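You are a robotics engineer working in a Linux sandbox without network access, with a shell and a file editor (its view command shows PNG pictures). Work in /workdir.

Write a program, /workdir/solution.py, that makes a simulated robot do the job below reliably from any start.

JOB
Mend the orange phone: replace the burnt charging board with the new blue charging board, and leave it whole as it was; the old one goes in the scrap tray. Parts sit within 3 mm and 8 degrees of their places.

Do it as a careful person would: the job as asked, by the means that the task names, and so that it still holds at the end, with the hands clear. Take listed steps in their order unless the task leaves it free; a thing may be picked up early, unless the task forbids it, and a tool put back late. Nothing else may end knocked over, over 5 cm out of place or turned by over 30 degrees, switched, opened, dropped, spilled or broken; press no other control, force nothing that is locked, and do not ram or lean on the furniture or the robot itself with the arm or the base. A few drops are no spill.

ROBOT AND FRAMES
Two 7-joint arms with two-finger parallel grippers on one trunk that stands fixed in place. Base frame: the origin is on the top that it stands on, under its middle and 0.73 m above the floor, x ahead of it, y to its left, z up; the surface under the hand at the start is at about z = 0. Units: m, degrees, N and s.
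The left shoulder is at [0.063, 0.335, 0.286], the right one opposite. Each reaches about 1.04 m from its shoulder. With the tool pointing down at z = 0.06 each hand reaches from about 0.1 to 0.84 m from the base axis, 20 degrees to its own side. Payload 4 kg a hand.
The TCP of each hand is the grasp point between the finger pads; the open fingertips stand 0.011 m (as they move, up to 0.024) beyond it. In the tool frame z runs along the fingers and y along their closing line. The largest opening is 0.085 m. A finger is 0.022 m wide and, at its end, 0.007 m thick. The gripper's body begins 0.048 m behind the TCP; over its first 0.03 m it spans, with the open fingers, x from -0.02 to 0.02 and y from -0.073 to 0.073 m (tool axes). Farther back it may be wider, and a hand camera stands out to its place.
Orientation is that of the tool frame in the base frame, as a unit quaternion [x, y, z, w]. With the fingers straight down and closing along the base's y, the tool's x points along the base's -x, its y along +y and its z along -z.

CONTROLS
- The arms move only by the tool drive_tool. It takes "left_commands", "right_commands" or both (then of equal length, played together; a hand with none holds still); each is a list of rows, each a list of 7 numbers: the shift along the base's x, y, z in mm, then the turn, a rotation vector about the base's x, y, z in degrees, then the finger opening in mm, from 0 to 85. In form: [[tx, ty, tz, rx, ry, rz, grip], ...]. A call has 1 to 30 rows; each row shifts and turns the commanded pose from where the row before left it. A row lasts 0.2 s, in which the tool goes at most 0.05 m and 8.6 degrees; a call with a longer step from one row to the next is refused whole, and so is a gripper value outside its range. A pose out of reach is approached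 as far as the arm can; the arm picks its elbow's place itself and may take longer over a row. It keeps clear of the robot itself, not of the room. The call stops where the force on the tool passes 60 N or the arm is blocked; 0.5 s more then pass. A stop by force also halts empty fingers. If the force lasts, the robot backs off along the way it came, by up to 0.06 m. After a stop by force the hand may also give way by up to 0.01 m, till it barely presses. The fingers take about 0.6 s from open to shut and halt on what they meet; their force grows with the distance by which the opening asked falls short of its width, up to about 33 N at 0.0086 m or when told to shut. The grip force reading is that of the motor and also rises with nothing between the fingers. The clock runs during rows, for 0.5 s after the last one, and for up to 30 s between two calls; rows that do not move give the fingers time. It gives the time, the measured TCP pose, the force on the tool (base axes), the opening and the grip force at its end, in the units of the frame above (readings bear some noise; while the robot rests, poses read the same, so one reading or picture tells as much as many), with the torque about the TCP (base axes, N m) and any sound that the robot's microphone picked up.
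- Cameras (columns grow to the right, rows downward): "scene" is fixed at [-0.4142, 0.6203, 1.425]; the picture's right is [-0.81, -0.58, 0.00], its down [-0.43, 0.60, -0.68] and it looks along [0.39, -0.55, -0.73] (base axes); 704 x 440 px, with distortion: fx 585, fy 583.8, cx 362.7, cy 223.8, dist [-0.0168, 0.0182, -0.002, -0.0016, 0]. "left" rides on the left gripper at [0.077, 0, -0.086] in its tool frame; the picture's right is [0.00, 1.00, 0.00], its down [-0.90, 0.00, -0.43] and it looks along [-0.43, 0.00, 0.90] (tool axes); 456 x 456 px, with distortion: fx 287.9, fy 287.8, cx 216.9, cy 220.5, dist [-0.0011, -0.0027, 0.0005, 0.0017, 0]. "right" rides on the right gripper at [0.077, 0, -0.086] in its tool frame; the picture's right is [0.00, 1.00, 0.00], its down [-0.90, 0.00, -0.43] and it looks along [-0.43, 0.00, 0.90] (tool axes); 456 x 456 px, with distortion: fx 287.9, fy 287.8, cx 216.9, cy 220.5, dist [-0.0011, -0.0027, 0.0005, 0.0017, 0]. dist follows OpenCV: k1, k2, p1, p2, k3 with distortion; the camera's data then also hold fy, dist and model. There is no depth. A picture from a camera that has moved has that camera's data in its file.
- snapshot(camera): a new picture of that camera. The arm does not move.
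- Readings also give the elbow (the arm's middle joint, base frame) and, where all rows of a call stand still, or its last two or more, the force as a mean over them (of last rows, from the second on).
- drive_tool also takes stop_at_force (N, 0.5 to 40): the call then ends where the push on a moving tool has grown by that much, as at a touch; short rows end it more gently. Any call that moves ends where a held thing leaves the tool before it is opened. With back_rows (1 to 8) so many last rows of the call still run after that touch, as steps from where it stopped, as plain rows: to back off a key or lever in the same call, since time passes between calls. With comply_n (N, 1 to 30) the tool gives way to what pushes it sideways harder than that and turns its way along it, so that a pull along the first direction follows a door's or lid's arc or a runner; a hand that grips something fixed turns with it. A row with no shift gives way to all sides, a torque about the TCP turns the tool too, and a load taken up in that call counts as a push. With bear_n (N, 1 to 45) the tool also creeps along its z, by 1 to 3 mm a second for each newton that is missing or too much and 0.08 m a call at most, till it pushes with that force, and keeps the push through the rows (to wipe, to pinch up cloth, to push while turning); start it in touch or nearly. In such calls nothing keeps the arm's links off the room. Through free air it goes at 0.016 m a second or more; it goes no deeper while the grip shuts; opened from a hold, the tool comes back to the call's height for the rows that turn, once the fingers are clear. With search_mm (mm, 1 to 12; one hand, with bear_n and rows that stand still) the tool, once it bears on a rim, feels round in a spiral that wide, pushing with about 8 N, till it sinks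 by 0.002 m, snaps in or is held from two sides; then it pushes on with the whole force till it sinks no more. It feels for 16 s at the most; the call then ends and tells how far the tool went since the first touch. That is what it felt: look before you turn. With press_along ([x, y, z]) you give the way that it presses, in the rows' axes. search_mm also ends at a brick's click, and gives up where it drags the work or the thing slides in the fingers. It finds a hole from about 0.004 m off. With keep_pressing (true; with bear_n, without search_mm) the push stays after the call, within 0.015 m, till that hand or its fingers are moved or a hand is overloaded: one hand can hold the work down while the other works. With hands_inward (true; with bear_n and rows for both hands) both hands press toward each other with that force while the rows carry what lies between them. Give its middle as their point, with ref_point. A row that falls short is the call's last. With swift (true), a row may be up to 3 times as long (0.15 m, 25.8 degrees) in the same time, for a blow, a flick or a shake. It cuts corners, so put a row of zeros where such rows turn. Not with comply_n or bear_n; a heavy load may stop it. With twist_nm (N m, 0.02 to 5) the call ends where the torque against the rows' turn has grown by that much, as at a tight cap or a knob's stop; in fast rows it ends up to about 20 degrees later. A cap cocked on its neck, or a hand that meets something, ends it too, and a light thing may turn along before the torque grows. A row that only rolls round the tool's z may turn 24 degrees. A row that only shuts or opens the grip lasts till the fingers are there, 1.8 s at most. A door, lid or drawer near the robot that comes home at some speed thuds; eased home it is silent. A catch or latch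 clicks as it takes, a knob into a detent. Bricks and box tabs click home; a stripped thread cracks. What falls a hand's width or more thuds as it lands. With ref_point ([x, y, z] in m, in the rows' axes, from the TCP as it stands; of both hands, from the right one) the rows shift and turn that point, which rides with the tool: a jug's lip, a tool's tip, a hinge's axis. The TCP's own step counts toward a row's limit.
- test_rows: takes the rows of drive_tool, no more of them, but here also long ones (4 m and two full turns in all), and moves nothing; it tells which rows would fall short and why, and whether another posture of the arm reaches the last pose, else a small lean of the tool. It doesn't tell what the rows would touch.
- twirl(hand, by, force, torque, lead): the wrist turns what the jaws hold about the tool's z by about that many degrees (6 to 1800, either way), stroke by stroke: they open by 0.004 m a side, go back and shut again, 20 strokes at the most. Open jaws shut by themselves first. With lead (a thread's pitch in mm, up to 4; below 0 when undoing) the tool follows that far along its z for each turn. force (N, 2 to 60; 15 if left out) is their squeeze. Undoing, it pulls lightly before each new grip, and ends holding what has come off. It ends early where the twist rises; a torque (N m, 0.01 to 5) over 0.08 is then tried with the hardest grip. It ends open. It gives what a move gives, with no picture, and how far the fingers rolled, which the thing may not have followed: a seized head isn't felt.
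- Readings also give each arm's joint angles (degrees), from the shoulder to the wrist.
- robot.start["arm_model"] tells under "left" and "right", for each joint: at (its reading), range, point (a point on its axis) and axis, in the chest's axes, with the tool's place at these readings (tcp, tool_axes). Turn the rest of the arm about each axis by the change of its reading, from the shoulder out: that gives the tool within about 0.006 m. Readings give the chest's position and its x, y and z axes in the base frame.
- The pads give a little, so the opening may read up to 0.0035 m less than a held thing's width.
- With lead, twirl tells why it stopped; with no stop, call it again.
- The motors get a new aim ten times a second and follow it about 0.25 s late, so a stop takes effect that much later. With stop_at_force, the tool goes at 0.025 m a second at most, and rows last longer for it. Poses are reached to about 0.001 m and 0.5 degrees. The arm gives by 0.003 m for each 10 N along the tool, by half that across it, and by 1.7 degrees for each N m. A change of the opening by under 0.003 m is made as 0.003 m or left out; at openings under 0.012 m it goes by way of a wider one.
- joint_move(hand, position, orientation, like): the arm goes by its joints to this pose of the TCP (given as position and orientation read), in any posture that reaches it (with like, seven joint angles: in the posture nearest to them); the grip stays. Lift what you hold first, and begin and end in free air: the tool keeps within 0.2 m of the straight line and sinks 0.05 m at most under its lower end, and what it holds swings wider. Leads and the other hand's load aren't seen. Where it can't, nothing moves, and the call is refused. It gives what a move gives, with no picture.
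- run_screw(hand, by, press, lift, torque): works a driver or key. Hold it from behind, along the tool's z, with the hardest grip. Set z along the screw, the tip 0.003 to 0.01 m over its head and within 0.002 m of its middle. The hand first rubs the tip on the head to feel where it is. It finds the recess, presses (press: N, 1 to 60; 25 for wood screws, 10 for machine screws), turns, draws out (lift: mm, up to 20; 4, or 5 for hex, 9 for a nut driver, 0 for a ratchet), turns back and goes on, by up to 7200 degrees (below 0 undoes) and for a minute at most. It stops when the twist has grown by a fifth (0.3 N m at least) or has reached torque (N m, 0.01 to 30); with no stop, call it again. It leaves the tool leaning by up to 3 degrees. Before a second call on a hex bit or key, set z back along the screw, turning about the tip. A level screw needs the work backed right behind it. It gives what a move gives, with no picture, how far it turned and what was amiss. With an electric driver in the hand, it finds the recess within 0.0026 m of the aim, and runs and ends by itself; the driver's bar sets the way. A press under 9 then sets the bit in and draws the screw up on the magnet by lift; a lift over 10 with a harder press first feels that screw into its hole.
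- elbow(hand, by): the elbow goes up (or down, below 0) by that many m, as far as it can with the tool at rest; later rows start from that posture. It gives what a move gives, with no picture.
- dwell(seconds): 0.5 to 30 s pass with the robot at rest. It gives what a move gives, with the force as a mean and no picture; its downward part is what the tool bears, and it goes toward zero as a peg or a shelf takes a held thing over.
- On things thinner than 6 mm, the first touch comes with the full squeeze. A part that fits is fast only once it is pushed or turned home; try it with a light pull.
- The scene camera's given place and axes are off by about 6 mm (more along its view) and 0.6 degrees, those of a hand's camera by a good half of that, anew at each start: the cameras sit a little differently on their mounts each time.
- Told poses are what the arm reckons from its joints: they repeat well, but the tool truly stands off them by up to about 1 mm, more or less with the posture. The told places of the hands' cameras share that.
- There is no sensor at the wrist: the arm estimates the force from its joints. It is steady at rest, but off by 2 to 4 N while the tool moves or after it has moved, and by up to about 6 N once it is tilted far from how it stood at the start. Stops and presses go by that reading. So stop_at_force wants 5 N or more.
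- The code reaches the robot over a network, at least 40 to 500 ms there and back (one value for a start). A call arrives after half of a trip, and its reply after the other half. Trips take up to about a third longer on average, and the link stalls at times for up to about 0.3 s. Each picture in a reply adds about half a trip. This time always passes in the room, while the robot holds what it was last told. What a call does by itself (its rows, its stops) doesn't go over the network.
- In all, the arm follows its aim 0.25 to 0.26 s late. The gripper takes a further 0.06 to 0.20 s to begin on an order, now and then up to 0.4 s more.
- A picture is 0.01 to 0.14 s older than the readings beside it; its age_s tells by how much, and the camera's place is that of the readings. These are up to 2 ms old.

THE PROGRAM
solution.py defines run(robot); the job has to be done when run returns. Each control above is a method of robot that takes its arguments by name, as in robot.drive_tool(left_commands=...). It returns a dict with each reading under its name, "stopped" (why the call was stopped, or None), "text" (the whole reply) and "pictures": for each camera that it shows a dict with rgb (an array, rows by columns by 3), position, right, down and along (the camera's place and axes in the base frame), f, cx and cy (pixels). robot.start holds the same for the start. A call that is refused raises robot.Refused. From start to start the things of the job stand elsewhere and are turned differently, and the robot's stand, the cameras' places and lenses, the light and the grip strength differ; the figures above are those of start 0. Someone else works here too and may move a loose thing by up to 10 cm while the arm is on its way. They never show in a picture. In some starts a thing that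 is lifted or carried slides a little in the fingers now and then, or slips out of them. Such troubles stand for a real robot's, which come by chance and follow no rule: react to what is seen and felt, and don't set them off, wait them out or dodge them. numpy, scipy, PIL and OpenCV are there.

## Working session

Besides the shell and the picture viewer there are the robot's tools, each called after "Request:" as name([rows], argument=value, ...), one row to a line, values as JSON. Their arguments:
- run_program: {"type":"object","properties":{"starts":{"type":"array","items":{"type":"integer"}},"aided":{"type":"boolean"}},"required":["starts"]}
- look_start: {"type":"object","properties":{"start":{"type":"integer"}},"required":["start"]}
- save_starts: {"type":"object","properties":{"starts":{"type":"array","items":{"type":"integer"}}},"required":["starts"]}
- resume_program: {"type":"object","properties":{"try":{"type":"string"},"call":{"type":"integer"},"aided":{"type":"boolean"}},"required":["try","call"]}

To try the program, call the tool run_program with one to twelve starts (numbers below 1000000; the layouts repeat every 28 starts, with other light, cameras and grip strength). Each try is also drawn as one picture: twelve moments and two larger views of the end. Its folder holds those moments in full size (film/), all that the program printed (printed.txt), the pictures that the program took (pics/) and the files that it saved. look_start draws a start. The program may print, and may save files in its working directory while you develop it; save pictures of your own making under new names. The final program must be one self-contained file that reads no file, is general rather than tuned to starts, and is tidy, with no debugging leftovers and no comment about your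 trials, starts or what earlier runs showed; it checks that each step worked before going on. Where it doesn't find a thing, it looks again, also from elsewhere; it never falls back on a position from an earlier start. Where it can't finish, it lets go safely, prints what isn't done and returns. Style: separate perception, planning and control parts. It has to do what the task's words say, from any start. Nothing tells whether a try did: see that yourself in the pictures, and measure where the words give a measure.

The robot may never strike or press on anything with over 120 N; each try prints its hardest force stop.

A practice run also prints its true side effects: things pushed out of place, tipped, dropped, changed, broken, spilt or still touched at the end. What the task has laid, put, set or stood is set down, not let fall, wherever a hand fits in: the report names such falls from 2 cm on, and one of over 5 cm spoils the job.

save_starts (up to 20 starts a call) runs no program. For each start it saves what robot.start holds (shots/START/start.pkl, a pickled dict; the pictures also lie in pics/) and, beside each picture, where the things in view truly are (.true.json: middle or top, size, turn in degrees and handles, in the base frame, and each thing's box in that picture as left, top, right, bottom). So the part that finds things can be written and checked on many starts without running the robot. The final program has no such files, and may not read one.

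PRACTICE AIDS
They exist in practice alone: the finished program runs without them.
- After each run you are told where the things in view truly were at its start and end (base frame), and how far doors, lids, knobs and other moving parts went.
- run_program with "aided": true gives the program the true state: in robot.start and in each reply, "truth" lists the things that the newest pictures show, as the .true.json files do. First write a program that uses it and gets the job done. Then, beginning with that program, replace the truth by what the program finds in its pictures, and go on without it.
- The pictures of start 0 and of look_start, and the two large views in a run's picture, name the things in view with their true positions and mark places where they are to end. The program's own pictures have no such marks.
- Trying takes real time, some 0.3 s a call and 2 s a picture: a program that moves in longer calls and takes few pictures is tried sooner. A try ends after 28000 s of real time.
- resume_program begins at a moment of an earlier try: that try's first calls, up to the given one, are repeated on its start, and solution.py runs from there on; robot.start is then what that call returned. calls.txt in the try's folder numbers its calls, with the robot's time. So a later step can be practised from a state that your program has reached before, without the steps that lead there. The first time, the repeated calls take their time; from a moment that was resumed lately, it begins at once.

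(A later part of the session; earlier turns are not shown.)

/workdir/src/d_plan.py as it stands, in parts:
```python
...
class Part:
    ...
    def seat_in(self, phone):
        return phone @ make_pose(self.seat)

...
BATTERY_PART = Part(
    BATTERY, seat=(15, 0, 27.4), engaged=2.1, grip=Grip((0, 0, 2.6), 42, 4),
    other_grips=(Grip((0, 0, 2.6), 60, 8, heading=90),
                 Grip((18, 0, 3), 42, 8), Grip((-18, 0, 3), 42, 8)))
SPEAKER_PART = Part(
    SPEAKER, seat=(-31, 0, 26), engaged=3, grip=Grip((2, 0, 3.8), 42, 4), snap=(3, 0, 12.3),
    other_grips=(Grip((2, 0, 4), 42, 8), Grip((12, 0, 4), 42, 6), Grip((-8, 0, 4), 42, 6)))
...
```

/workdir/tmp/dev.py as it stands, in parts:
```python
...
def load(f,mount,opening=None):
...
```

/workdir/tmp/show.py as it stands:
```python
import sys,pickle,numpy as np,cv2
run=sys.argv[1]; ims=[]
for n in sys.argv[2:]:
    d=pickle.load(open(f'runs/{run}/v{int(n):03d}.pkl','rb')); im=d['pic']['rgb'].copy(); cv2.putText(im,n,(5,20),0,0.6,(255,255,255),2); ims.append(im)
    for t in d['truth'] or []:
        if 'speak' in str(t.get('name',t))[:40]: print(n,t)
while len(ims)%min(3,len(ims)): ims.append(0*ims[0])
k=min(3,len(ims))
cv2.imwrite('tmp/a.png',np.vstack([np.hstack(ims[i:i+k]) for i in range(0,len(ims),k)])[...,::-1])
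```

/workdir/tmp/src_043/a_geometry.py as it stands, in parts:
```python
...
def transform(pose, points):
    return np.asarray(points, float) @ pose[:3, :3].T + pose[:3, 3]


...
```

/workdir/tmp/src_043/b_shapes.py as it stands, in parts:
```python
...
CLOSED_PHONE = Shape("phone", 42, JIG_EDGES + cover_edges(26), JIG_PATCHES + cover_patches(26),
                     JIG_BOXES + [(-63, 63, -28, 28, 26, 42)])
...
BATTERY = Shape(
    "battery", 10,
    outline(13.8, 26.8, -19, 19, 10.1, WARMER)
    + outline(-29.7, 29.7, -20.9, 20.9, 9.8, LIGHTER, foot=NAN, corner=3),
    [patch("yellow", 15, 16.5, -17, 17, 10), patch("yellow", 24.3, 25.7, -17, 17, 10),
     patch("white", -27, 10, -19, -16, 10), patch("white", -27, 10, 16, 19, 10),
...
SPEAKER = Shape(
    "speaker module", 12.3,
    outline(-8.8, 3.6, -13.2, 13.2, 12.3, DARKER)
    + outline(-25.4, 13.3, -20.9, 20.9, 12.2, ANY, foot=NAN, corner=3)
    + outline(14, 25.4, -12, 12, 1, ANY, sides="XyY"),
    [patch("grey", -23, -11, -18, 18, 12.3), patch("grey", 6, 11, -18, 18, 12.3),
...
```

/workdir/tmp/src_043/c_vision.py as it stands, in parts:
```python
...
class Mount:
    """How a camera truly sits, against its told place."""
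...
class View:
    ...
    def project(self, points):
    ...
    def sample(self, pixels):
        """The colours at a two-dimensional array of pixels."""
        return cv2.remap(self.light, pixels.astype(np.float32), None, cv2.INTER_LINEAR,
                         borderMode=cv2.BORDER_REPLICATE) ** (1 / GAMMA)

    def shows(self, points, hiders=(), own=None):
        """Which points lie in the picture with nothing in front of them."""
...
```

Request:
run_program(starts=[150,151,152,153,154,155,156,157])

```text
start 150: the program ran to its end; ended at 451 s after 252 calls; force stops 0; side effects: none; picture: runs/045_start150/film.png
truly, at the start (base frame, m): new blue charging board middle [0.263, -0.179, 0.018], turned -93.0 degrees; orange back cover middle [0.195, -0.275, 0.034], turned -90.0 degrees; scrap top [0.265, -0.065, 0.004], turned -90.0 degrees; leaflet middle [0.483, -0.136, 0.133], turned -100.0 degrees; green round cell middle [0.242, -0.496, 0.037], turned -90.0 degrees; green round cell middle [0.242, -0.54, 0.037], turned -90.0 degrees; green round cell middle [0.242, -0.584, 0.037], turned -90.0 degrees; green round cell middle [0.198, -0.496, 0.037], turned -90.0 degrees; green round cell middle [0.198, -0.54, 0.037], turned -90.0 degrees; green round cell middle [0.198, -0.584, 0.037], turned -90.0 degrees; leaflet middle [0.464, -0.73, 0.133], turned -90.0 degrees; wooden cell block middle [0.22, -0.54, 0.008], turned -90.0 degrees; brass nozzle middle [0.42, 0.13, 0.019], turned -90.0 degrees; knurled ring nut middle [0.33, 0.145, 0.014], turned -90.0 degrees; steel barrel middle [0.24, 0.085, 0.037], turned -90.0 degrees; scrap tray middle [0.265, -0.065, 0.009], turned -90.0 degrees
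truly, at the end (base frame, m): orange back cover middle [0.195, -0.275, 0.034], turned -90.0 degrees; burnt charging board middle [0.266, -0.065, 0.008], turned -90.0 degrees; scrap top [0.265, -0.065, 0.004], turned -90.0 degrees; scrap tray middle [0.265, -0.065, 0.009], turned -90.0 degrees; white rest block middle [0.263, -0.179, 0.007], turned -93.0 degrees; leaflet middle [0.483, -0.136, 0.133], turned -100.0 degrees; brass nozzle middle [0.42, 0.13, 0.019], turned -90.0 degrees; green round cell middle [0.242, -0.584, 0.037], turned -90.0 degrees; green round cell middle [0.242, -0.54, 0.037], turned -90.0 degrees; green round cell middle [0.198, -0.584, 0.037], turned -90.0 degrees; green round cell middle [0.198, -0.54, 0.037], turned -90.0 degrees; green round cell middle [0.242, -0.496, 0.037], turned -90.0 degrees; leaflet middle [0.464, -0.73, 0.133], turned -90.0 degrees; green round cell middle [0.198, -0.496, 0.037], turned -90.0 degrees; wooden cell block middle [0.22, -0.54, 0.008], turned -90.0 degrees; black bottom cap middle [0.065, -0.595, 0.009], turned -90.0 degrees
Trying again: the speaker module slipped out of the fingers.
The phone is mended.

start 151: the program ran to its end; ended at 405 s after 165 calls; force stops 0; side effects: none; picture: runs/045_start151/film.png
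truly, at the start (base frame, m): new blue charging board middle [0.19, -0.172, 0.018], turned -92.0 degrees; orange back cover middle [0.195, -0.275, 0.034], turned -90.0 degrees; scrap top [0.265, -0.065, 0.004], turned -90.0 degrees; leaflet middle [0.516, -0.161, 0.133], turned -86.0 degrees; leaflet middle [0.464, -0.73, 0.133], turned -90.0 degrees; green round cell middle [0.242, -0.54, 0.037], turned -90.0 degrees; green round cell middle [0.242, -0.496, 0.037], turned -90.0 degrees; green round cell middle [0.242, -0.584, 0.037], turned -90.0 degrees; green round cell middle [0.198, -0.54, 0.037], turned -90.0 degrees; green round cell middle [0.198, -0.496, 0.037], turned -90.0 degrees; wooden cell block middle [0.22, -0.54, 0.008], turned -90.0 degrees; brass nozzle middle [0.42, 0.13, 0.019], turned -90.0 degrees; scrap tray middle [0.265, -0.065, 0.009], turned -90.0 degrees; knurled ring nut middle [0.33, 0.145, 0.014], turned -90.0 degrees; perforated heat guard middle [0.42, 0.215, 0.016], turned -90.0 degrees; steel barrel middle [0.24, 0.085, 0.037], turned -90.0 degrees
truly, at the end (base frame, m): new blue charging board middle [0.19, -0.172, 0.018], turned -92.0 degrees; thick battery pack middle [0.21, -0.275, 0.033], turned -90.0 degrees; speaker module middle [0.164, -0.275, 0.032], turned -90.0 degrees; orange back cover middle [0.285, -0.173, 0.008], turned -90.0 degrees; burnt charging board middle [0.147, -0.275, 0.03], turned -90.0 degrees; scrap top [0.265, -0.065, 0.004], turned -90.0 degrees; white rest block middle [0.19, -0.172, 0.007], turned -92.0 degrees; scrap tray middle [0.265, -0.065, 0.009], turned -90.0 degrees; green round cell middle [0.198, -0.496, 0.037], turned -90.0 degrees; green round cell middle [0.242, -0.496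, 0.037], turned -90.0 degrees; leaflet middle [0.516, -0.161, 0.133], turned -86.0 degrees; yellow cell spacer middle [0.065, -0.48, 0.011], turned -90.0 degrees; green round cell middle [0.198, -0.54, 0.037], turned -90.0 degrees; green round cell middle [0.242, -0.54, 0.037], turned -90.0 degrees; wooden cell block middle [0.22, -0.54, 0.008], turned -90.0 degrees; steel barrel middle [0.24, 0.085, 0.037], turned -90.0 degrees
Trying again: the battery is nowhere to be seen.
Trying again: the battery is nowhere to be seen.
Trying again: the battery is nowhere to be seen.
Trying again: the battery is nowhere to be seen.
Trying again: the battery is nowhere to be seen.
Trying again: the battery is nowhere to be seen.
Stopped: the battery is nowhere to be seen. Not done: take out the battery; take out the speaker module; put the burnt charging board in the tray; put in the new charging board; put in the speaker module; put in the battery; put in the back cover; check the tray.

start 152: the program ran to its end; ended at 685 s after 343 calls; force stops 0; side effects: none; picture: runs/045_start152/film.png
truly, at the start (base frame, m): new blue charging board middle [0.207, -0.168, 0.018], turned -109.0 degrees; orange back cover middle [0.195, -0.275, 0.034], turned -90.0 degrees; scrap top [0.32, -0.196, 0.004], turned -63.0 degrees; leaflet middle [0.464, -0.73, 0.133], turned -90.0 degrees; leaflet middle [0.538, -0.155, 0.133], turned -89.0 degrees; brass nozzle middle [0.42, 0.13, 0.019], turned -90.0 degrees; green round cell middle [0.242, -0.584, 0.037], turned -90.0 degrees; green round cell middle [0.242, -0.54, 0.037], turned -90.0 degrees; green round cell middle [0.242, -0.496, 0.037], turned -90.0 degrees; perforated heat guard middle [0.42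, 0.215, 0.016], turned -90.0 degrees; green round cell middle [0.198, -0.584, 0.037], turned -90.0 degrees; green round cell middle [0.198, -0.54, 0.037], turned -90.0 degrees; wooden cell block middle [0.22, -0.54, 0.008], turned -90.0 degrees; green round cell middle [0.198, -0.496, 0.037], turned -90.0 degrees; scrap tray middle [0.32, -0.196, 0.009], turned -63.0 degrees; steel barrel middle [0.24, 0.085, 0.037], turned -90.0 degrees
truly, at the end (base frame, m): orange back cover middle [0.195, -0.275, 0.034], turned -90.0 degrees; burnt charging board middle [0.321, -0.198, 0.008], turned -90.0 degrees; scrap top [0.32, -0.196, 0.004], turned -63.0 degrees; scrap tray middle [0.32, -0.196, 0.009], turned -63.0 degrees; white rest block middle [0.206, -0.167, 0.007], turned -109.0 degrees; leaflet middle [0.538, -0.155, 0.133], turned -89.0 degrees; green round cell middle [0.242, -0.496, 0.037], turned -90.0 degrees; green round cell middle [0.198, -0.496, 0.037], turned -90.0 degrees; green round cell middle [0.242, -0.584, 0.037], turned -90.0 degrees; green round cell middle [0.242, -0.54, 0.037], turned -90.0 degrees; green round cell middle [0.198, -0.584, 0.037], turned -90.0 degrees; knurled ring nut middle [0.33, 0.145, 0.014], turned -90.0 degrees; brass nozzle middle [0.42, 0.13, 0.019], turned -90.0 degrees; green round cell middle [0.198, -0.54, 0.037], turned -90.0 degrees; leaflet middle [0.464, -0.73, 0.133], turned -90.0 degrees; wooden cell block middle [0.22, -0.54, 0.008], turned -90.0 degrees
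Trying again: the battery slipped out of the fingers.
Trying again: the battery slipped out of the fingers.
Trying again: the speaker module slipped out of the fingers.
Trying again: the speaker module slipped out of the fingers.
The phone is mended.

start 153: the program ran to its end; ended at 491 s after 289 calls; force stops 0; side effects: none; picture: runs/045_start153/film.png
truly, at the start (base frame, m): new blue charging board middle [0.202, -0.174, 0.018], turned -91.0 degrees; orange back cover middle [0.195, -0.275, 0.034], turned -90.0 degrees; scrap top [0.265, -0.065, 0.004], turned -90.0 degrees; leaflet middle [0.488, -0.14, 0.133], turned -74.0 degrees; leaflet middle [0.464, -0.73, 0.133], turned -90.0 degrees; brass nozzle middle [0.42, 0.13, 0.019], turned -90.0 degrees; green round cell middle [0.242, -0.496, 0.037], turned -90.0 degrees; green round cell middle [0.242, -0.54, 0.037], turned -90.0 degrees; green round cell middle [0.242, -0.584, 0.037], turned -90.0 degrees; green round cell middle [0.198, -0.496, 0.037], turned -90.0 degrees; green round cell middle [0.198, -0.54, 0.037], turned -90.0 degrees; scrap tray middle [0.265, -0.065, 0.009], turned -90.0 degrees; knurled ring nut middle [0.33, 0.145, 0.014], turned -90.0 degrees; wooden cell block middle [0.22, -0.54, 0.008], turned -90.0 degrees; perforated heat guard middle [0.42, 0.215, 0.016], turned -90.0 degrees; steel barrel middle [0.24, 0.085, 0.037], turned -90.0 degrees
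truly, at the end (base frame, m): orange back cover middle [0.195, -0.275, 0.034], turned -90.0 degrees; burnt charging board middle [0.264, -0.067, 0.008], turned -90.0 degrees; scrap top [0.265, -0.065, 0.004], turned -90.0 degrees; scrap tray middle [0.265, -0.065, 0.009], turned -90.0 degrees; steel barrel middle [0.24, 0.085, 0.037], turned -90.0 degrees; white rest block middle [0.202, -0.174, 0.007], turned -91.0 degrees; leaflet middle [0.488, -0.14, 0.133], turned -74.0 degrees; green round cell middle [0.242, -0.584, 0.037], turned -90.0 degrees; green round cell middle [0.242, -0.54, 0.037], turned -90.0 degrees; green round cell middle [0.198, -0.584, 0.037], turned -90.0 degrees; green round cell middle [0.198, -0.54, 0.037], turned -90.0 degrees; green round cell middle [0.242, -0.496, 0.037], turned -90.0 degrees; leaflet middle [0.464, -0.73, 0.133], turned -90.0 degrees; green round cell middle [0.198, -0.496, 0.037], turned -90.0 degrees; wooden cell block middle [0.22, -0.54, 0.008], turned -90.0 degrees; black bottom cap middle [0.065, -0.595, 0.009], turned -90.0 degrees
Trying again: the battery slipped out of the fingers.
Trying again: the battery was no longer where it had been seen.
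Trying again: the battery slipped out of the fingers.
The phone is mended.

start 154: the program ran to its end; ended at 533 s after 278 calls; force stops 0; side effects: none; picture: runs/045_start154/film.png
truly, at the start (base frame, m): new blue charging board middle [0.279, -0.171, 0.018], turned -103.0 degrees; orange back cover middle [0.195, -0.275, 0.034], turned -90.0 degrees; scrap top [0.265, -0.065, 0.004], turned -90.0 degrees; leaflet middle [0.464, -0.73, 0.133], turned -90.0 degrees; leaflet middle [0.475, -0.164, 0.133], turned -86.0 degrees; green round cell middle [0.242, -0.584, 0.037], turned -90.0 degrees; green round cell middle [0.242, -0.496, 0.037], turned -90.0 degrees; scrap tray middle [0.265, -0.065, 0.009], turned -90.0 degrees; wooden cell block middle [0.22, -0.54, 0.008], turned -90.0 degrees; steel barrel middle [0.24, 0.085, 0.037], turned -90.0 degrees; white rest block middle [0.279, -0.171, 0.007], turned -103.0 degrees; brass nozzle middle [0.42, 0.13, 0.019], turned -90.0 degrees; knurled ring nut middle [0.33, 0.145, 0.014], turned -90.0 degrees; mica sleeve middle [0.24, 0.155, 0.025], turned -90.0 degrees; perforated heat guard middle [0.42, 0.215, 0.016], turned -90.0 degrees; ceramic heating core middle [0.24, 0.225, 0.032], turned -90.0 degrees
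truly, at the end (base frame, m): orange back cover middle [0.195, -0.275, 0.034], turned -90.0 degrees; burnt charging board middle [0.265, -0.065, 0.008], turned -90.0 degrees; scrap top [0.265, -0.065, 0.004], turned -90.0 degrees; scrap tray middle [0.265, -0.065, 0.009], turned -90.0 degrees; steel barrel middle [0.24, 0.085, 0.037], turned -90.0 degrees; white rest block middle [0.279, -0.171, 0.007], turned -103.0 degrees; leaflet middle [0.475, -0.164, 0.133], turned -86.0 degrees; mica sleeve middle [0.24, 0.155, 0.025], turned -90.0 degrees; knurled ring nut middle [0.33, 0.145, 0.014], turned -90.0 degrees; brass nozzle middle [0.42, 0.13, 0.019], turned -90.0 degrees; orange insulating ring middle [0.33, 0.225, 0.004], turned -90.0 degrees; perforated heat guard middle [0.42, 0.215, 0.016], turned -90.0 degrees; green round cell middle [0.242, -0.584, 0.037], turned -90.0 degrees; green round cell middle [0.242, -0.54, 0.037], turned -90.0 degrees; green round cell middle [0.198, -0.584, 0.037], turned -90.0 degrees; green round cell middle [0.198, -0.54, 0.037], turned -90.0 degrees
Trying again: the battery slipped out of the fingers.
Trying again: the speaker module slipped out of the fingers.
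The phone is mended.

start 155: the program ran to its end; ended at 788 s after 392 calls; force stops 0; side effects: none; picture: runs/045_start155/film.png
truly, at the start (base frame, m): new blue charging board middle [0.242, -0.174, 0.018], turned -95.0 degrees; orange back cover middle [0.195, -0.275, 0.034], turned -90.0 degrees; scrap top [0.113, -0.168, 0.004], turned 4.0 degrees; leaflet middle [0.428, -0.127, 0.133], turned -84.0 degrees; steel barrel middle [0.24, 0.085, 0.037], turned -90.0 degrees; brass nozzle middle [0.42, 0.13, 0.019], turned -90.0 degrees; knurled ring nut middle [0.33, 0.145, 0.014], turned -90.0 degrees; green round cell middle [0.242, -0.496, 0.037], turned -90.0 degrees; green round cell middle [0.242, -0.54, 0.037], turned -90.0 degrees; green round cell middle [0.242, -0.584, 0.037], turned -90.0 degrees; mica sleeve middle [0.24, 0.155, 0.025], turned -90.0 degrees; leaflet middle [0.464, -0.73, 0.133], turned -90.0 degrees; white rest block middle [0.242, -0.174, 0.007], turned -95.0 degrees; wooden cell block middle [0.22, -0.54, 0.008], turned -90.0 degrees; perforated heat guard middle [0.42, 0.215, 0.016], turned -90.0 degrees; orange insulating ring middle [0.33, 0.225, 0.004], turned -90.0 degrees
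truly, at the end (base frame, m): orange back cover middle [0.195, -0.275, 0.034], turned -90.0 degrees; burnt charging board middle [0.114, -0.168, 0.008], turned -90.0 degrees; scrap top [0.113, -0.168, 0.004], turned 4.0 degrees; scrap tray middle [0.113, -0.168, 0.009], turned 4.0 degrees; white rest block middle [0.208, -0.151, 0.007], turned -93.0 degrees; steel barrel middle [0.24, 0.085, 0.037], turned -90.0 degrees; leaflet middle [0.428, -0.127, 0.133], turned -84.0 degrees; green round cell middle [0.242, -0.584, 0.037], turned -90.0 degrees; yellow cell spacer middle [0.065, -0.48, 0.011], turned -90.0 degrees; green round cell middle [0.242, -0.54, 0.037], turned -90.0 degrees; mica sleeve middle [0.24, 0.155, 0.025], turned -90.0 degrees; green round cell middle [0.198, -0.584, 0.037], turned -90.0 degrees; green round cell middle [0.198, -0.496, 0.037], turned -90.0 degrees; green round cell middle [0.198, -0.54, 0.037], turned -90.0 degrees; green round cell middle [0.242, -0.496, 0.037], turned -90.0 degrees; leaflet middle [0.464, -0.73, 0.133], turned -90.0 degrees
Trying again: the battery slipped out of the fingers.
Trying again: the speaker module slipped out of the fingers.
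Trying again: the speaker module slipped out of the fingers.
Trying again: the battery slipped out of the fingers.
The phone is mended.

start 156: the program ran to its end; ended at 535 s after 252 calls; force stops 0; side effects: none; picture: runs/045_start156/film.png
truly, at the start (base frame, m): new blue charging board middle [0.276, -0.17, 0.018], turned -67.0 degrees; orange back cover middle [0.195, -0.275, 0.034], turned -90.0 degrees; scrap top [0.265, -0.065, 0.004], turned -90.0 degrees; leaflet middle [0.432, -0.128, 0.133], turned -88.0 degrees; leaflet middle [0.464, -0.73, 0.133], turned -90.0 degrees; green round cell middle [0.242, -0.54, 0.037], turned -90.0 degrees; green round cell middle [0.242, -0.496, 0.037], turned -90.0 degrees; green round cell middle [0.242, -0.584, 0.037], turned -90.0 degrees; brass nozzle middle [0.42, 0.13, 0.019], turned -90.0 degrees; green round cell middle [0.198, -0.54, 0.037], turned -90.0 degrees; green round cell middle [0.198, -0.496, 0.037], turned -90.0 degrees; green round cell middle [0.198, -0.584, 0.037], turned -90.0 degrees; knurled ring nut middle [0.33, 0.145, 0.014], turned -90.0 degrees; wooden cell block middle [0.22, -0.54, 0.008], turned -90.0 degrees; steel barrel middle [0.24, 0.085, 0.037], turned -90.0 degrees; perforated heat guard middle [0.42, 0.215, 0.016], turned -90.0 degrees
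truly, at the end (base frame, m): orange back cover middle [0.195, -0.275, 0.034], turned -90.0 degrees; burnt charging board middle [0.266, -0.065, 0.008], turned -90.0 degrees; scrap top [0.265, -0.065, 0.004], turned -90.0 degrees; scrap tray middle [0.265, -0.065, 0.009], turned -90.0 degrees; leaflet middle [0.432, -0.128, 0.133], turned -88.0 degrees; white rest block middle [0.276, -0.17, 0.007], turned -67.0 degrees; perforated heat guard middle [0.42, 0.215, 0.016], turned -90.0 degrees; green round cell middle [0.242, -0.584, 0.037], turned -90.0 degrees; green round cell middle [0.242, -0.54, 0.037], turned -90.0 degrees; green round cell middle [0.198, -0.584, 0.037], turned -90.0 degrees; green round cell middle [0.198, -0.54, 0.037], turned -90.0 degrees; green round cell middle [0.242, -0.496, 0.037], turned -90.0 degrees; leaflet middle [0.464, -0.73, 0.133], turned -90.0 degrees; green round cell middle [0.198, -0.496, 0.037], turned -90.0 degrees; wooden cell block middle [0.22, -0.54, 0.008], turned -90.0 degrees
Trying again: the speaker module slipped out of the fingers.
The phone is mended.

start 157: the program ran to its end; ended at 570 s after 316 calls; force stops 0; side effects: none; picture: runs/045_start157/film.png
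truly, at the start (base frame, m): new blue charging board middle [0.194, -0.165, 0.018], turned -83.0 degrees; orange back cover middle [0.195, -0.275, 0.034], turned -90.0 degrees; scrap top [0.265, -0.065, 0.004], turned -90.0 degrees; leaflet middle [0.492, -0.179, 0.133], turned -89.0 degrees; scrap tray middle [0.265, -0.065, 0.009], turned -90.0 degrees; steel barrel middle [0.24, 0.085, 0.037], turned -90.0 degrees; brass nozzle middle [0.42, 0.13, 0.019], turned -90.0 degrees; knurled ring nut middle [0.33, 0.145, 0.014], turned -90.0 degrees; green round cell middle [0.242, -0.54, 0.037], turned -90.0 degrees; green round cell middle [0.242, -0.584, 0.037], turned -90.0 degrees; green round cell middle [0.242, -0.496, 0.037], turned -90.0 degrees; leaflet middle [0.464, -0.73, 0.133], turned -90.0 degrees; mica sleeve middle [0.24, 0.155, 0.025], turned -90.0 degrees; green round cell middle [0.198, -0.54, 0.037], turned -90.0 degrees; green round cell middle [0.198, -0.584, 0.037], turned -90.0 degrees; green round cell middle [0.198, -0.496, 0.037], turned -90.0 degrees
truly, at the end (base frame, m): orange back cover middle [0.195, -0.275, 0.034], turned -90.0 degrees; burnt charging board middle [0.264, -0.065, 0.008], turned -90.0 degrees; scrap top [0.265, -0.065, 0.004], turned -90.0 degrees; scrap tray middle [0.265, -0.065, 0.009], turned -90.0 degrees; steel barrel middle [0.24, 0.085, 0.037], turned -90.0 degrees; white rest block middle [0.194, -0.165, 0.007], turned -83.0 degrees; mica sleeve middle [0.24, 0.155, 0.025], turned -90.0 degrees; knurled ring nut middle [0.33, 0.145, 0.014], turned -90.0 degrees; leaflet middle [0.492, -0.179, 0.133], turned -89.0 degrees; brass nozzle middle [0.42, 0.13, 0.019], turned -90.0 degrees; orange insulating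 ring middle [0.33, 0.225, 0.004], turned -90.0 degrees; perforated heat guard middle [0.42, 0.215, 0.016], turned -90.0 degrees; green round cell middle [0.242, -0.584, 0.037], turned -90.0 degrees; green round cell middle [0.242, -0.54, 0.037], turned -90.0 degrees; green round cell middle [0.198, -0.584, 0.037], turned -90.0 degrees; green round cell middle [0.198, -0.54, 0.037], turned -90.0 degrees
Trying again: the battery slipped out of the fingers.
Trying again: the speaker module slipped out of the fingers.
Trying again: the speaker module slipped out of the fingers.
Trying again: the battery slipped out of the fingers.
The phone is mended.
```

```bash
cd /workdir && awk '/STEP take_out battery/{f=1} f' runs/045_start151/log.txt | grep -E "VIEW|merit|>>|FAIL" | head -30 | cut -c1-170; cat tmp/data.py
```

```text
  VIEW 13 call 45 take_out/find_room/survey
     merit 0.87 1.00 search
     merit 0.87 1.00 search_view
  >> search_view ('scrap tray', ([265.8 , -66.1 ,   0.29,  89.52,   0.02,   0.  ]))
     merit 0.48 1.00 search
     merit 0.49 1.00 search_view
  >> search_view ('new charging board', None)
  >> free_spot ('battery', ([ 126.22, -176.42,    0.37,   -0.2 ,    0.  ,    0.  ]))
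  VIEW 14 call 48 take_out/locate/recognise/inspect
     merit 0.42 0.90 search
     merit 0.42 0.90 search_view
  >> search_view ('battery', None)
  >> inspect ('battery', None, 'seat', None)
  VIEW 15 call 50 take_out/locate/recognise/<genexpr>/find/survey
     merit 0.28 0.75 search
     merit 0.29 0.72 search
     merit 0.63 1.00 search
     merit 0.63 1.00 search_view
  >> search_view ('battery', None)
  VIEW 16 call 52 take_out/locate/recognise/<genexpr>/find/survey
     merit 0.14 1.00 search
     merit 0.13 1.00 search
     merit 0.67 1.00 search
     merit 0.67 1.00 search_view
  >> search_view ('battery', ([ 210.02, -273.58,   30.48,    0.03,   -1.6 ,   -0.35]))
  VIEW 17 call 54 take_out/locate/recognise/inspect
     merit None search_view
  >> search_view ('battery', None)
  >> inspect ('battery', None, 'seat', None)
  VIEW 18 call 56 take_out/locate/recognise/<genexpr>/find/survey
exec(open('tmp/dev.py').read())
KEY={'cover':(COVER,8),'battery':(BATTERY,5),'speaker':(SPEAKER,6.15),'new blue':(NEW_BOARD,4.3),'burnt':(BURNT_BOARD,4.3),'tray':(TRAY,9)}
PART={'cover':COVER_PART,'battery':BATTERY_PART,'speaker':SPEAKER_PART,'new blue':NEW_PART,'burnt':BURNT_PART}
def run_views(d,lo=0,hi=999):
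    fs=sorted(glob.glob(d+'/v*.pkl')); last=pickle.load(open(fs[-1],'rb')); m=Mount(); m.error=last['mount']
    for f in fs[lo:hi]:
        v=load(f,m); v.phone=last['phone']; yield v
def true_pose(v,key):
    """true pose (rounded), z snapped to the run's levels; None if tilted or in the air"""
    for t in v.truth or []:
        if key in t['name'] and 'centre' in t:
            c=np.array(t['centre'])*1000; z=c[2]-KEY[key][1]
            yaw=t['yaw']+(0 if key=='tray' else 90)
            if t.get('tilt',0)>1: return None
            lv=[l for l in (0,3.7,14,26,27.4) if abs(l-z)<0.9]
            if not lv: return None
            l=27.4 if key=='battery' and z>20 else 26 if z>20 else lv[0]
            return flat_pose(c[0],c[1],l+v.phone[2,3],yaw)
def true_hiders(v,key):
    H=[Solid(v.phone,OPEN_PHONE.boxes)]
    for k in KEY:
        if k!=key and k!='tray':
            P=true_pose(v,k)
            if P is not None: H.append(Solid(P,KEY[k][0].boxes))
    for name,P in v.d['places'].items():
        for k,(s,_) in KEY.items():
            if s.name==name and k!=key and k!='tray' and name!=v.d['held'] and truth(v,k) is None: H.append(Solid(P,s.boxes))
    for k,(s,_) in KEY.items():
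        if s.name==v.d['held'] and k!=key: H.append(Solid(v.tool@v.d['hold'],s.boxes))
    return H
```

```bash
cd /workdir && python tmp/show.py 045_start151 14 15 17; cat tmp/dev.py
```

```text
import sys,glob,pickle,time,os
os.chdir('/workdir')
for f in sorted(glob.glob('src/[a-e]_*.py')): exec(compile(open(f).read(),f,'exec'))
np.set_printoptions(precision=2,suppress=True,linewidth=170)
NOM=make_pose((77,0,-86),(-20.0,-19.97,88.42))
def load(f,mount,opening=None):
    d=pickle.load(open(f,'rb'))
    if isinstance(d,dict):
        v=View(d['pic'],d['told'],mount,[Solid(d['tool'],finger_boxes(d['opening']))]); v.tool=d['tool']; v.truth=d.get('truth'); v.rgb=d['pic']['rgb']; v.d=d
    else:
        pic,tp,tq,truth=d
        T=make_pose(np.array(tp)*1000,Rotation.from_quat(tq).as_rotvec(degrees=True))
        v=View(pic,T@NOM,mount,[Solid(T,finger_boxes(85 if opening is None else opening))]); v.tool=T; v.truth=truth; v.rgb=pic['rgb']
    v.name=f; return v
def pp(T): return np.r_[T[:3,3],Rotation.from_matrix(T[:3,:3]).as_euler('ZYX',degrees=True)]
def truth(v,key):
    for t in v.truth or []:
        if key in t['name'] and 'centre' in t: return np.r_[np.array(t['centre'])*1000,t['yaw']]
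def draw(v,items,S=2,crop=None,hiders=(),mask=False):
    im=cv2.resize(np.ascontiguousarray(v.rgb[...,::-1]),None,fx=S,fy=S,interpolation=cv2.INTER_CUBIC)
    if mask:
        for s in v.hiders:
            for b in s.boxes:
                P=np.array([(x,y,z) for x in b[:2] for y in b[2:4] for z in b[4:]])
                u=((v.project(transform(s.pose,P))+.5)*S).astype(np.int32); cv2.polylines(im,[cv2.convexHull(u)],True,(255,255,0),1)
    for shape,pose in items:
        m=EdgeMatch(v,shape,pose,2,hiders); u=v.project(transform(pose,m.points)); r=np.full(len(u),9.); r[m.found]=abs(m.misses(pose))
        for a,e in zip(u,r): cv2.circle(im,tuple(np.round((a+.5)*S-.5).astype(int).tolist()),1,(0,255,0) if e<0.7 else (0,255,255) if e<3 else (255,0,255),-1)
    if crop is not None:
        x,y,h=crop; x=int(np.clip(x,h,v.size[0]-h)); y=int(np.clip(y,h,v.size[1]-h)); im=im[int((y-h)*S):int((y+h)*S),int((x-h)*S):int((x+h)*S)].copy()
    cv2.putText(im,'/'.join(v.name.split('/')[-2:])[-38:-4],(3,14),0,0.45,(0,255,255),1)
    return im
def sheet(ims,cols,out='tmp/a.png'):
    h=max(i.shape[0] for i in ims); w=max(i.shape[1] for i in ims)
    ims=[cv2.copyMakeBorder(i,0,h-i.shape[0],0,w-i.shape[1],0) for i in ims]
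    while len(ims)%cols: ims.append(np.zeros_like(ims[0]))
    cv2.imwrite(out,np.vstack([np.hstack(ims[i:i+cols]) for i in range(0,len(ims),cols)]))
def mh(m): return np.r_[m.error[:3,3],Rotation.from_matrix(m.error[:3,:3]).as_rotvec(degrees=True)]

def cal(vs,shape=None,z=0):
    shape=shape or CLOSED_PHONE
    ps=[search(shape,v,(195,-275),30,0,leeway=LYING_ANYHOW).pose for v in vs]
    return calibrate(shape,flat_pose(195,-275,z,0),vs,ps)
def wrap(a): return (a+180)%360-180
```

View /workdir/tmp/a.png

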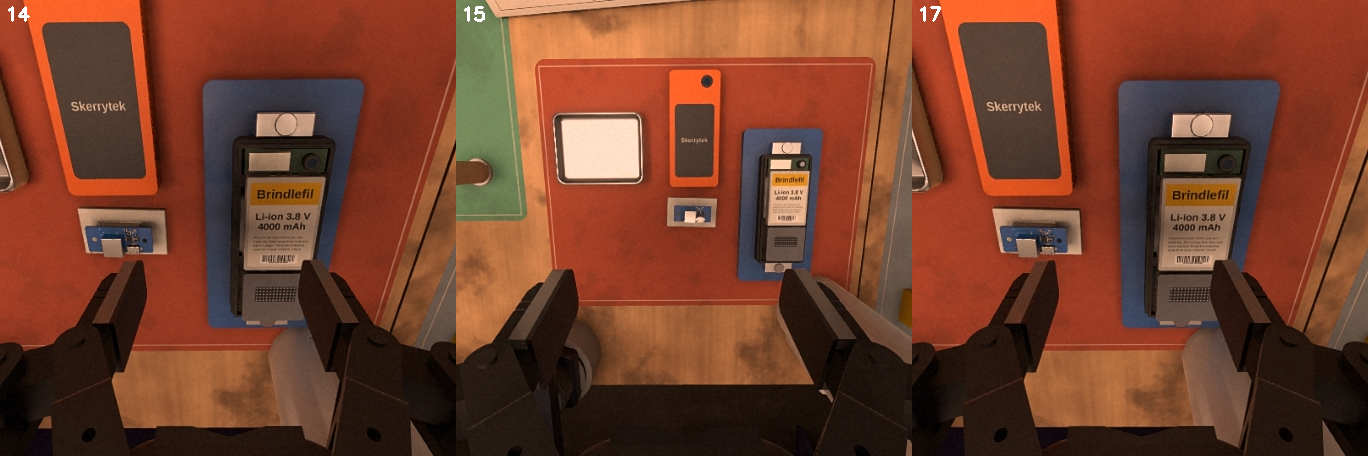

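```bash
cd /workdir && ls -d runs/* | wc -l; ls -d shots/* | wc -l; ls shots | sort -n | tr '\n' ' '; echo; for d in runs/*; do [ -f $d/v014.pkl ] && echo $d; done | sed 's/.*start//' | sort -n | uniq | tr '\n' ' '; df -h /workdir | tail -1; cat > tmp/cast.py <<'EOF'
exec(open('tmp/data.py').read())
import re
def hue(rgb):
    rgb=rgb.reshape(-1,3); l=np.log(rgb+6); return np.r_[np.median(l[:,0]-l[:,1]),np.median(l[:,1]-l[:,2]),np.median(rgb.mean(1))]
def at(v,P,pts):
    p=transform(P,pts); p=p[v.shows(p)]
    return hue(v.sample(v.project(p)[None])) if len(p)>1 else np.full(3,np.nan)
seen={}; 
for d in sorted(glob.glob('runs/0[2-4]*'),reverse=True):
    st=int(d.split('start')[-1])
    if st in seen or not os.path.exists(d+'/v014.pkl'): continue
    try:
        last=pickle.load(open(d+'/v014.pkl','rb')); m=Mount(); m.error=last['mount']; ph=last['phone']
        vs=[load(f,m) for f in sorted(glob.glob(d+'/v*.pkl'))[:20]]
    except Exception as e: continue
    cal=[v for v in vs if 'measure_phone' in v.d['tag']]
    bat=[v for v in vs if v.d.get('step') and v.d['step'][0]=='take_out' and v.d['step'][1]=='battery' and 'inspect' in v.d['tag']]
    if len(cal)<5 or not bat: continue
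    r={}
    r['dark']=np.nanmean([at(v,ph,CLOSED_PHONE.patches[3][1]) for v in cal],0)
    r['orange']=np.nanmean([at(v,ph,CLOSED_PHONE.patches[4][1]) for v in cal],0)
    r['blue']=np.nanmean([at(v,ph,CLOSED_PHONE.patches[2][1]) for v in cal],0)
    r['white']=np.nanmean([at(v,BATTERY_PART.seat_in(ph),BATTERY.patches[2][1]) for v in bat[:2]],0)
    r['yellow']=np.nanmean([at(v,BATTERY_PART.seat_in(ph),BATTERY.patches[0][1]) for v in bat[:2]],0)
    r['grey']=np.nanmean([at(v,SPEAKER_PART.seat_in(ph),SPEAKER.patches[1][1]) for v in bat[:2]],0)
    r['finger']=hue(np.concatenate([vs[0].rgb[400:450,20:110].reshape(-1,3),vs[0].rgb[400:450,340:430].reshape(-1,3)]).astype(float))
    r['med']=vs[0].brightness
    seen[st]=(d,r)
pickle.dump(seen,open('tmp/cast.pkl','wb'))
K=['white','dark','grey','blue','orange','yellow','finger']
print(len(seen)); 
for k in K:
    a=np.array([r[k] for _,r in seen.values()]); w=np.array([r['white'] for _,r in seen.values()])
    print(k,'mean',np.nanmean(a,0),'sd',np.nanstd(a,0),'min',np.nanmin(a,0),'max',np.nanmax(a,0),'corr',[round(np.corrcoef(np.nan_to_num(a[:,i],nan=np.nanmean(a[:,i])),w[:,i])[0,1],2) for i in (0,1)])
for st,(d,r) in sorted(seen.items(),key=lambda x:-x[1][1]['white'][0])[:6]: print(d,*[f"{k} {r[k]}" for k in K[:3]+K[-1:]])
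for st,(d,r) in sorted(seen.items(),key=lambda x:x[1][1]['white'][0])[:4]: print(d,*[f"{k} {r[k]}" for k in K[:3]+K[-1:]])
EOF
python tmp/cast.py 2>&1 | grep -v Warn
```

```text
185
40
0 1 2 3 4 5 6 7 8 9 10 11 12 13 14 15 16 17 18 19 20 21 22 23 24 25 26 27 28 29 30 31 32 33 34 35 36 37 38 39 
0 3 7 12 29 30 32 33 34 36 37 38 39 41 42 43 44 45 46 47 48 49 50 51 52 53 54 55 56 57 58 59 60 61 62 63 64 65 66 67 68 69 70 71 72 73 74 75 76 77 78 79 80 81 82 83 84 85 86 87 88 89 90 91 100 102 104 107 110 112 113 114 115 116 117 118 119 120 121 122 123 124 125 126 127 128 129 130 131 133 142 143 144 145 146 147 148 149 150 151 152 153 154 155 156 157 /dev/vda        252G   12G   70G  15% /
99
white mean [  0.04   0.06 140.36] sd [ 0.04  0.03 18.93] min [-0.03 -0.   99.42] max [  0.25   0.21 189.35] corr [np.float64(1.0), np.float64(1.0)]
dark mean [ 0.03  0.01 52.66] sd [0.04 0.04 7.69] min [-0.06 -0.07 37.95] max [ 0.27  0.18 77.08] corr [np.float64(1.0), np.float64(0.99)]
grey mean [ 0.   -0.01 92.66] sd [ 0.04  0.04 13.01] min [-0.08 -0.08 68.68] max [  0.23   0.15 124.71] corr [np.float64(1.0), np.float64(0.99)]
blue mean [-0.22 -0.32 96.82] sd [ 0.05  0.04 13.47] min [-0.31 -0.4  73.13] max [  0.01  -0.17 146.09] corr [np.float64(0.96), np.float64(0.93)]
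orange mean [  0.73   0.67 103.38] sd [ 0.05  0.05 12.32] min [ 0.64  0.56 81.  ] max [  0.96   0.87 145.96] corr [np.float64(0.94), np.float64(0.83)]
yellow mean [ 0.27  1.16 95.41] sd [ 0.04  0.09 12.56] min [ 0.18  0.92 68.92] max [  0.51   1.55 126.95] corr [np.float64(0.98), np.float64(0.63)]
finger mean [ 0.07  0.05 28.77] sd [0.05 0.04 5.16] min [-0.03 -0.03 18.33] max [ 0.34  0.25 47.33] corr [np.float64(0.98), np.float64(0.97)]
runs/045_start151 white [  0.25   0.21 117.69] dark [ 0.27  0.18 41.94] grey [ 0.23  0.15 73.34] finger [ 0.34  0.25 20.67]
runs/023_start52 white [  0.15   0.14 136.43] dark [ 0.15  0.09 49.49] grey [ 0.11  0.06 89.75] finger [ 0.19  0.14 29.  ]
runs/023_start48 white [  0.12   0.11 149.52] dark [ 0.11  0.07 55.39] grey [ 0.08  0.04 99.65] finger [ 0.16  0.11 33.33]
runs/045_start155 white [  0.1    0.07 106.81] dark [ 0.09  0.02 40.38] grey [ 0.06 -0.01 74.35] finger [ 0.15  0.06 21.67]
runs/025_start56 white [  0.09   0.1  158.48] dark [ 0.09  0.06 63.29] grey [  0.06   0.04 111.47] finger [ 0.13  0.1  30.33]
runs/034_start89 white [  0.09   0.12 111.64] dark [ 0.09  0.07 37.95] grey [ 0.05  0.04 69.8 ] finger [ 0.13  0.11 21.  ]
runs/041_start127 white [ -0.03   0.01 131.7 ] dark [-0.06 -0.05 48.52] grey [-0.08 -0.07 82.87] finger [-0.01 -0.02 28.33]
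runs/045_start153 white [ -0.03   0.01 134.32] dark [-0.06 -0.05 53.28] grey [-0.08 -0.06 90.82] finger [-0.03 -0.03 26.33]
runs/043_start142 white [ -0.03  -0.   150.15] dark [-0.05 -0.06 55.03] grey [ -0.08  -0.08 100.22] finger [-0.03 -0.03 28.  ]
runs/026_start29 white [ -0.03   0.03 109.91] dark [-0.05 -0.04 40.31] grey [-0.07 -0.05 74.33] finger [-0.03  0.   21.67]
```

Request:
save_starts(starts=[1000,1001,1002,1003,1004,1005,1006,1007,1008,1009,1010,1011,1012,1013,1014,1015,1016,1017,1018,1019])

```text
shots/1000: start.pkl, pics/000_scene.true.json, pics/000_right.true.json, pics/000_left.true.json
shots/1001: start.pkl, pics/000_scene.true.json, pics/000_right.true.json, pics/000_left.true.json
shots/1002: start.pkl, pics/000_scene.true.json, pics/000_right.true.json, pics/000_left.true.json
shots/1003: start.pkl, pics/000_scene.true.json, pics/000_right.true.json, pics/000_left.true.json
shots/1004: start.pkl, pics/000_scene.true.json, pics/000_right.true.json, pics/000_left.true.json
shots/1005: start.pkl, pics/000_scene.true.json, pics/000_right.true.json, pics/000_left.true.json
shots/1006: start.pkl, pics/000_scene.true.json, pics/000_right.true.json, pics/000_left.true.json
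shots/1007: start.pkl, pics/000_scene.true.json, pics/000_right.true.json, pics/000_left.true.json
shots/1008: start.pkl, pics/000_scene.true.json, pics/000_right.true.json, pics/000_left.true.json
shots/1009: start.pkl, pics/000_scene.true.json, pics/000_right.true.json, pics/000_left.true.json
shots/1010: start.pkl, pics/000_scene.true.json, pics/000_right.true.json, pics/000_left.true.json
shots/1011: start.pkl, pics/000_scene.true.json, pics/000_right.true.json, pics/000_left.true.json
shots/1012: start.pkl, pics/000_scene.true.json, pics/000_right.true.json, pics/000_left.true.json
shots/1013: start.pkl, pics/000_scene.true.json, pics/000_right.true.json, pics/000_left.true.json
shots/1014: start.pkl, pics/000_scene.true.json, pics/000_right.true.json, pics/000_left.true.json
shots/1015: start.pkl, pics/000_scene.true.json, pics/000_right.true.json, pics/000_left.true.json
shots/1016: start.pkl, pics/000_scene.true.json, pics/000_right.true.json, pics/000_left.true.json
shots/1017: start.pkl, pics/000_scene.true.json, pics/000_right.true.json, pics/000_left.true.json
shots/1018: start.pkl, pics/000_scene.true.json, pics/000_right.true.json, pics/000_left.true.json
shots/1019: start.pkl, pics/000_scene.true.json, pics/000_right.true.json, pics/000_left.true.json
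```

Request:
save_starts(starts=[1020,1021,1022,1023,1024,1025,1026,1027,1028,1029,1030,1031,1032,1033,1034,1035,1036,1037,1038,1039])

```text
shots/1020: start.pkl, pics/000_scene.true.json, pics/000_right.true.json, pics/000_left.true.json
shots/1021: start.pkl, pics/000_scene.true.json, pics/000_right.true.json, pics/000_left.true.json
shots/1022: start.pkl, pics/000_scene.true.json, pics/000_right.true.json, pics/000_left.true.json
shots/1023: start.pkl, pics/000_scene.true.json, pics/000_right.true.json, pics/000_left.true.json
shots/1024: start.pkl, pics/000_scene.true.json, pics/000_right.true.json, pics/000_left.true.json
shots/1025: start.pkl, pics/000_scene.true.json, pics/000_right.true.json, pics/000_left.true.json
shots/1026: start.pkl, pics/000_scene.true.json, pics/000_right.true.json, pics/000_left.true.json
shots/1027: start.pkl, pics/000_scene.true.json, pics/000_right.true.json, pics/000_left.true.json
shots/1028: start.pkl, pics/000_scene.true.json, pics/000_right.true.json, pics/000_left.true.json
shots/1029: start.pkl, pics/000_scene.true.json, pics/000_right.true.json, pics/000_left.true.json
shots/1030: start.pkl, pics/000_scene.true.json, pics/000_right.true.json, pics/000_left.true.json
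shots/1031: start.pkl, pics/000_scene.true.json, pics/000_right.true.json, pics/000_left.true.json
shots/1032: start.pkl, pics/000_scene.true.json, pics/000_right.true.json, pics/000_left.true.json
shots/1033: start.pkl, pics/000_scene.true.json, pics/000_right.true.json, pics/000_left.true.json
shots/1034: start.pkl, pics/000_scene.true.json, pics/000_right.true.json, pics/000_left.true.json
shots/1035: start.pkl, pics/000_scene.true.json, pics/000_right.true.json, pics/000_left.true.json
shots/1036: start.pkl, pics/000_scene.true.json, pics/000_right.true.json, pics/000_left.true.json
shots/1037: start.pkl, pics/000_scene.true.json, pics/000_right.true.json, pics/000_left.true.json
shots/1038: start.pkl, pics/000_scene.true.json, pics/000_right.true.json, pics/000_left.true.json
shots/1039: start.pkl, pics/000_scene.true.json, pics/000_right.true.json, pics/000_left.true.json
```

Request:
save_starts(starts=[1040,1041,1042,1043,1044,1045,1046,1047,1048,1049,1050,1051,1052,1053,1054,1055,1056,1057,1058,1059])

```text
shots/1040: start.pkl, pics/000_scene.true.json, pics/000_right.true.json, pics/000_left.true.json
shots/1041: start.pkl, pics/000_scene.true.json, pics/000_right.true.json, pics/000_left.true.json
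shots/1042: start.pkl, pics/000_scene.true.json, pics/000_right.true.json, pics/000_left.true.json
shots/1043: start.pkl, pics/000_scene.true.json, pics/000_right.true.json, pics/000_left.true.json
shots/1044: start.pkl, pics/000_scene.true.json, pics/000_right.true.json, pics/000_left.true.json
shots/1045: start.pkl, pics/000_scene.true.json, pics/000_right.true.json, pics/000_left.true.json
shots/1046: start.pkl, pics/000_scene.true.json, pics/000_right.true.json, pics/000_left.true.json
shots/1047: start.pkl, pics/000_scene.true.json, pics/000_right.true.json, pics/000_left.true.json
shots/1048: start.pkl, pics/000_scene.true.json, pics/000_right.true.json, pics/000_left.true.json
shots/1049: start.pkl, pics/000_scene.true.json, pics/000_right.true.json, pics/000_left.true.json
shots/1050: start.pkl, pics/000_scene.true.json, pics/000_right.true.json, pics/000_left.true.json
shots/1051: start.pkl, pics/000_scene.true.json, pics/000_right.true.json, pics/000_left.true.json
shots/1052: start.pkl, pics/000_scene.true.json, pics/000_right.true.json, pics/000_left.true.json
shots/1053: start.pkl, pics/000_scene.true.json, pics/000_right.true.json, pics/000_left.true.json
shots/1054: start.pkl, pics/000_scene.true.json, pics/000_right.true.json, pics/000_left.true.json
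shots/1055: start.pkl, pics/000_scene.true.json, pics/000_right.true.json, pics/000_left.true.json
shots/1056: start.pkl, pics/000_scene.true.json, pics/000_right.true.json, pics/000_left.true.json
shots/1057: start.pkl, pics/000_scene.true.json, pics/000_right.true.json, pics/000_left.true.json
shots/1058: start.pkl, pics/000_scene.true.json, pics/000_right.true.json, pics/000_left.true.json
shots/1059: start.pkl, pics/000_scene.true.json, pics/000_right.true.json, pics/000_left.true.json
```

Request:
save_starts(starts=[1060,1061,1062,1063,1064,1065,1066,1067,1068,1069,1070,1071,1072,1073,1074,1075,1076,1077,1078,1079])

```text
shots/1060: start.pkl, pics/000_scene.true.json, pics/000_right.true.json, pics/000_left.true.json
shots/1061: start.pkl, pics/000_scene.true.json, pics/000_right.true.json, pics/000_left.true.json
shots/1062: start.pkl, pics/000_scene.true.json, pics/000_right.true.json, pics/000_left.true.json
shots/1063: start.pkl, pics/000_scene.true.json, pics/000_right.true.json, pics/000_left.true.json
shots/1064: start.pkl, pics/000_scene.true.json, pics/000_right.true.json, pics/000_left.true.json
shots/1065: start.pkl, pics/000_scene.true.json, pics/000_right.true.json, pics/000_left.true.json
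shots/1066: start.pkl, pics/000_scene.true.json, pics/000_right.true.json, pics/000_left.true.json
shots/1067: start.pkl, pics/000_scene.true.json, pics/000_right.true.json, pics/000_left.true.json
shots/1068: start.pkl, pics/000_scene.true.json, pics/000_right.true.json, pics/000_left.true.json
shots/1069: start.pkl, pics/000_scene.true.json, pics/000_right.true.json, pics/000_left.true.json
shots/1070: start.pkl, pics/000_scene.true.json, pics/000_right.true.json, pics/000_left.true.json
shots/1071: start.pkl, pics/000_scene.true.json, pics/000_right.true.json, pics/000_left.true.json
shots/1072: start.pkl, pics/000_scene.true.json, pics/000_right.true.json, pics/000_left.true.json
shots/1073: start.pkl, pics/000_scene.true.json, pics/000_right.true.json, pics/000_left.true.json
shots/1074: start.pkl, pics/000_scene.true.json, pics/000_right.true.json, pics/000_left.true.json
shots/1075: start.pkl, pics/000_scene.true.json, pics/000_right.true.json, pics/000_left.true.json
shots/1076: start.pkl, pics/000_scene.true.json, pics/000_right.true.json, pics/000_left.true.json
shots/1077: start.pkl, pics/000_scene.true.json, pics/000_right.true.json, pics/000_left.true.json
shots/1078: start.pkl, pics/000_scene.true.json, pics/000_right.true.json, pics/000_left.true.json
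shots/1079: start.pkl, pics/000_scene.true.json, pics/000_right.true.json, pics/000_left.true.json
```

Request:
save_starts(starts=[1080,1081,1082,1083,1084,1085,1086,1087,1088,1089,1090,1091,1092,1093,1094,1095,1096,1097,1098,1099])

```text
shots/1080: start.pkl, pics/000_scene.true.json, pics/000_right.true.json, pics/000_left.true.json
shots/1081: start.pkl, pics/000_scene.true.json, pics/000_right.true.json, pics/000_left.true.json
shots/1082: start.pkl, pics/000_scene.true.json, pics/000_right.true.json, pics/000_left.true.json
shots/1083: start.pkl, pics/000_scene.true.json, pics/000_right.true.json, pics/000_left.true.json
shots/1084: start.pkl, pics/000_scene.true.json, pics/000_right.true.json, pics/000_left.true.json
shots/1085: start.pkl, pics/000_scene.true.json, pics/000_right.true.json, pics/000_left.true.json
shots/1086: start.pkl, pics/000_scene.true.json, pics/000_right.true.json, pics/000_left.true.json
shots/1087: start.pkl, pics/000_scene.true.json, pics/000_right.true.json, pics/000_left.true.json
shots/1088: start.pkl, pics/000_scene.true.json, pics/000_right.true.json, pics/000_left.true.json
shots/1089: start.pkl, pics/000_scene.true.json, pics/000_right.true.json, pics/000_left.true.json
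shots/1090: start.pkl, pics/000_scene.true.json, pics/000_right.true.json, pics/000_left.true.json
shots/1091: start.pkl, pics/000_scene.true.json, pics/000_right.true.json, pics/000_left.true.json
shots/1092: start.pkl, pics/000_scene.true.json, pics/000_right.true.json, pics/000_left.true.json
shots/1093: start.pkl, pics/000_scene.true.json, pics/000_right.true.json, pics/000_left.true.json
shots/1094: start.pkl, pics/000_scene.true.json, pics/000_right.true.json, pics/000_left.true.json
shots/1095: start.pkl, pics/000_scene.true.json, pics/000_right.true.json, pics/000_left.true.json
shots/1096: start.pkl, pics/000_scene.true.json, pics/000_right.true.json, pics/000_left.true.json
shots/1097: start.pkl, pics/000_scene.true.json, pics/000_right.true.json, pics/000_left.true.json
shots/1098: start.pkl, pics/000_scene.true.json, pics/000_right.true.json, pics/000_left.true.json
shots/1099: start.pkl, pics/000_scene.true.json, pics/000_right.true.json, pics/000_left.true.json
```

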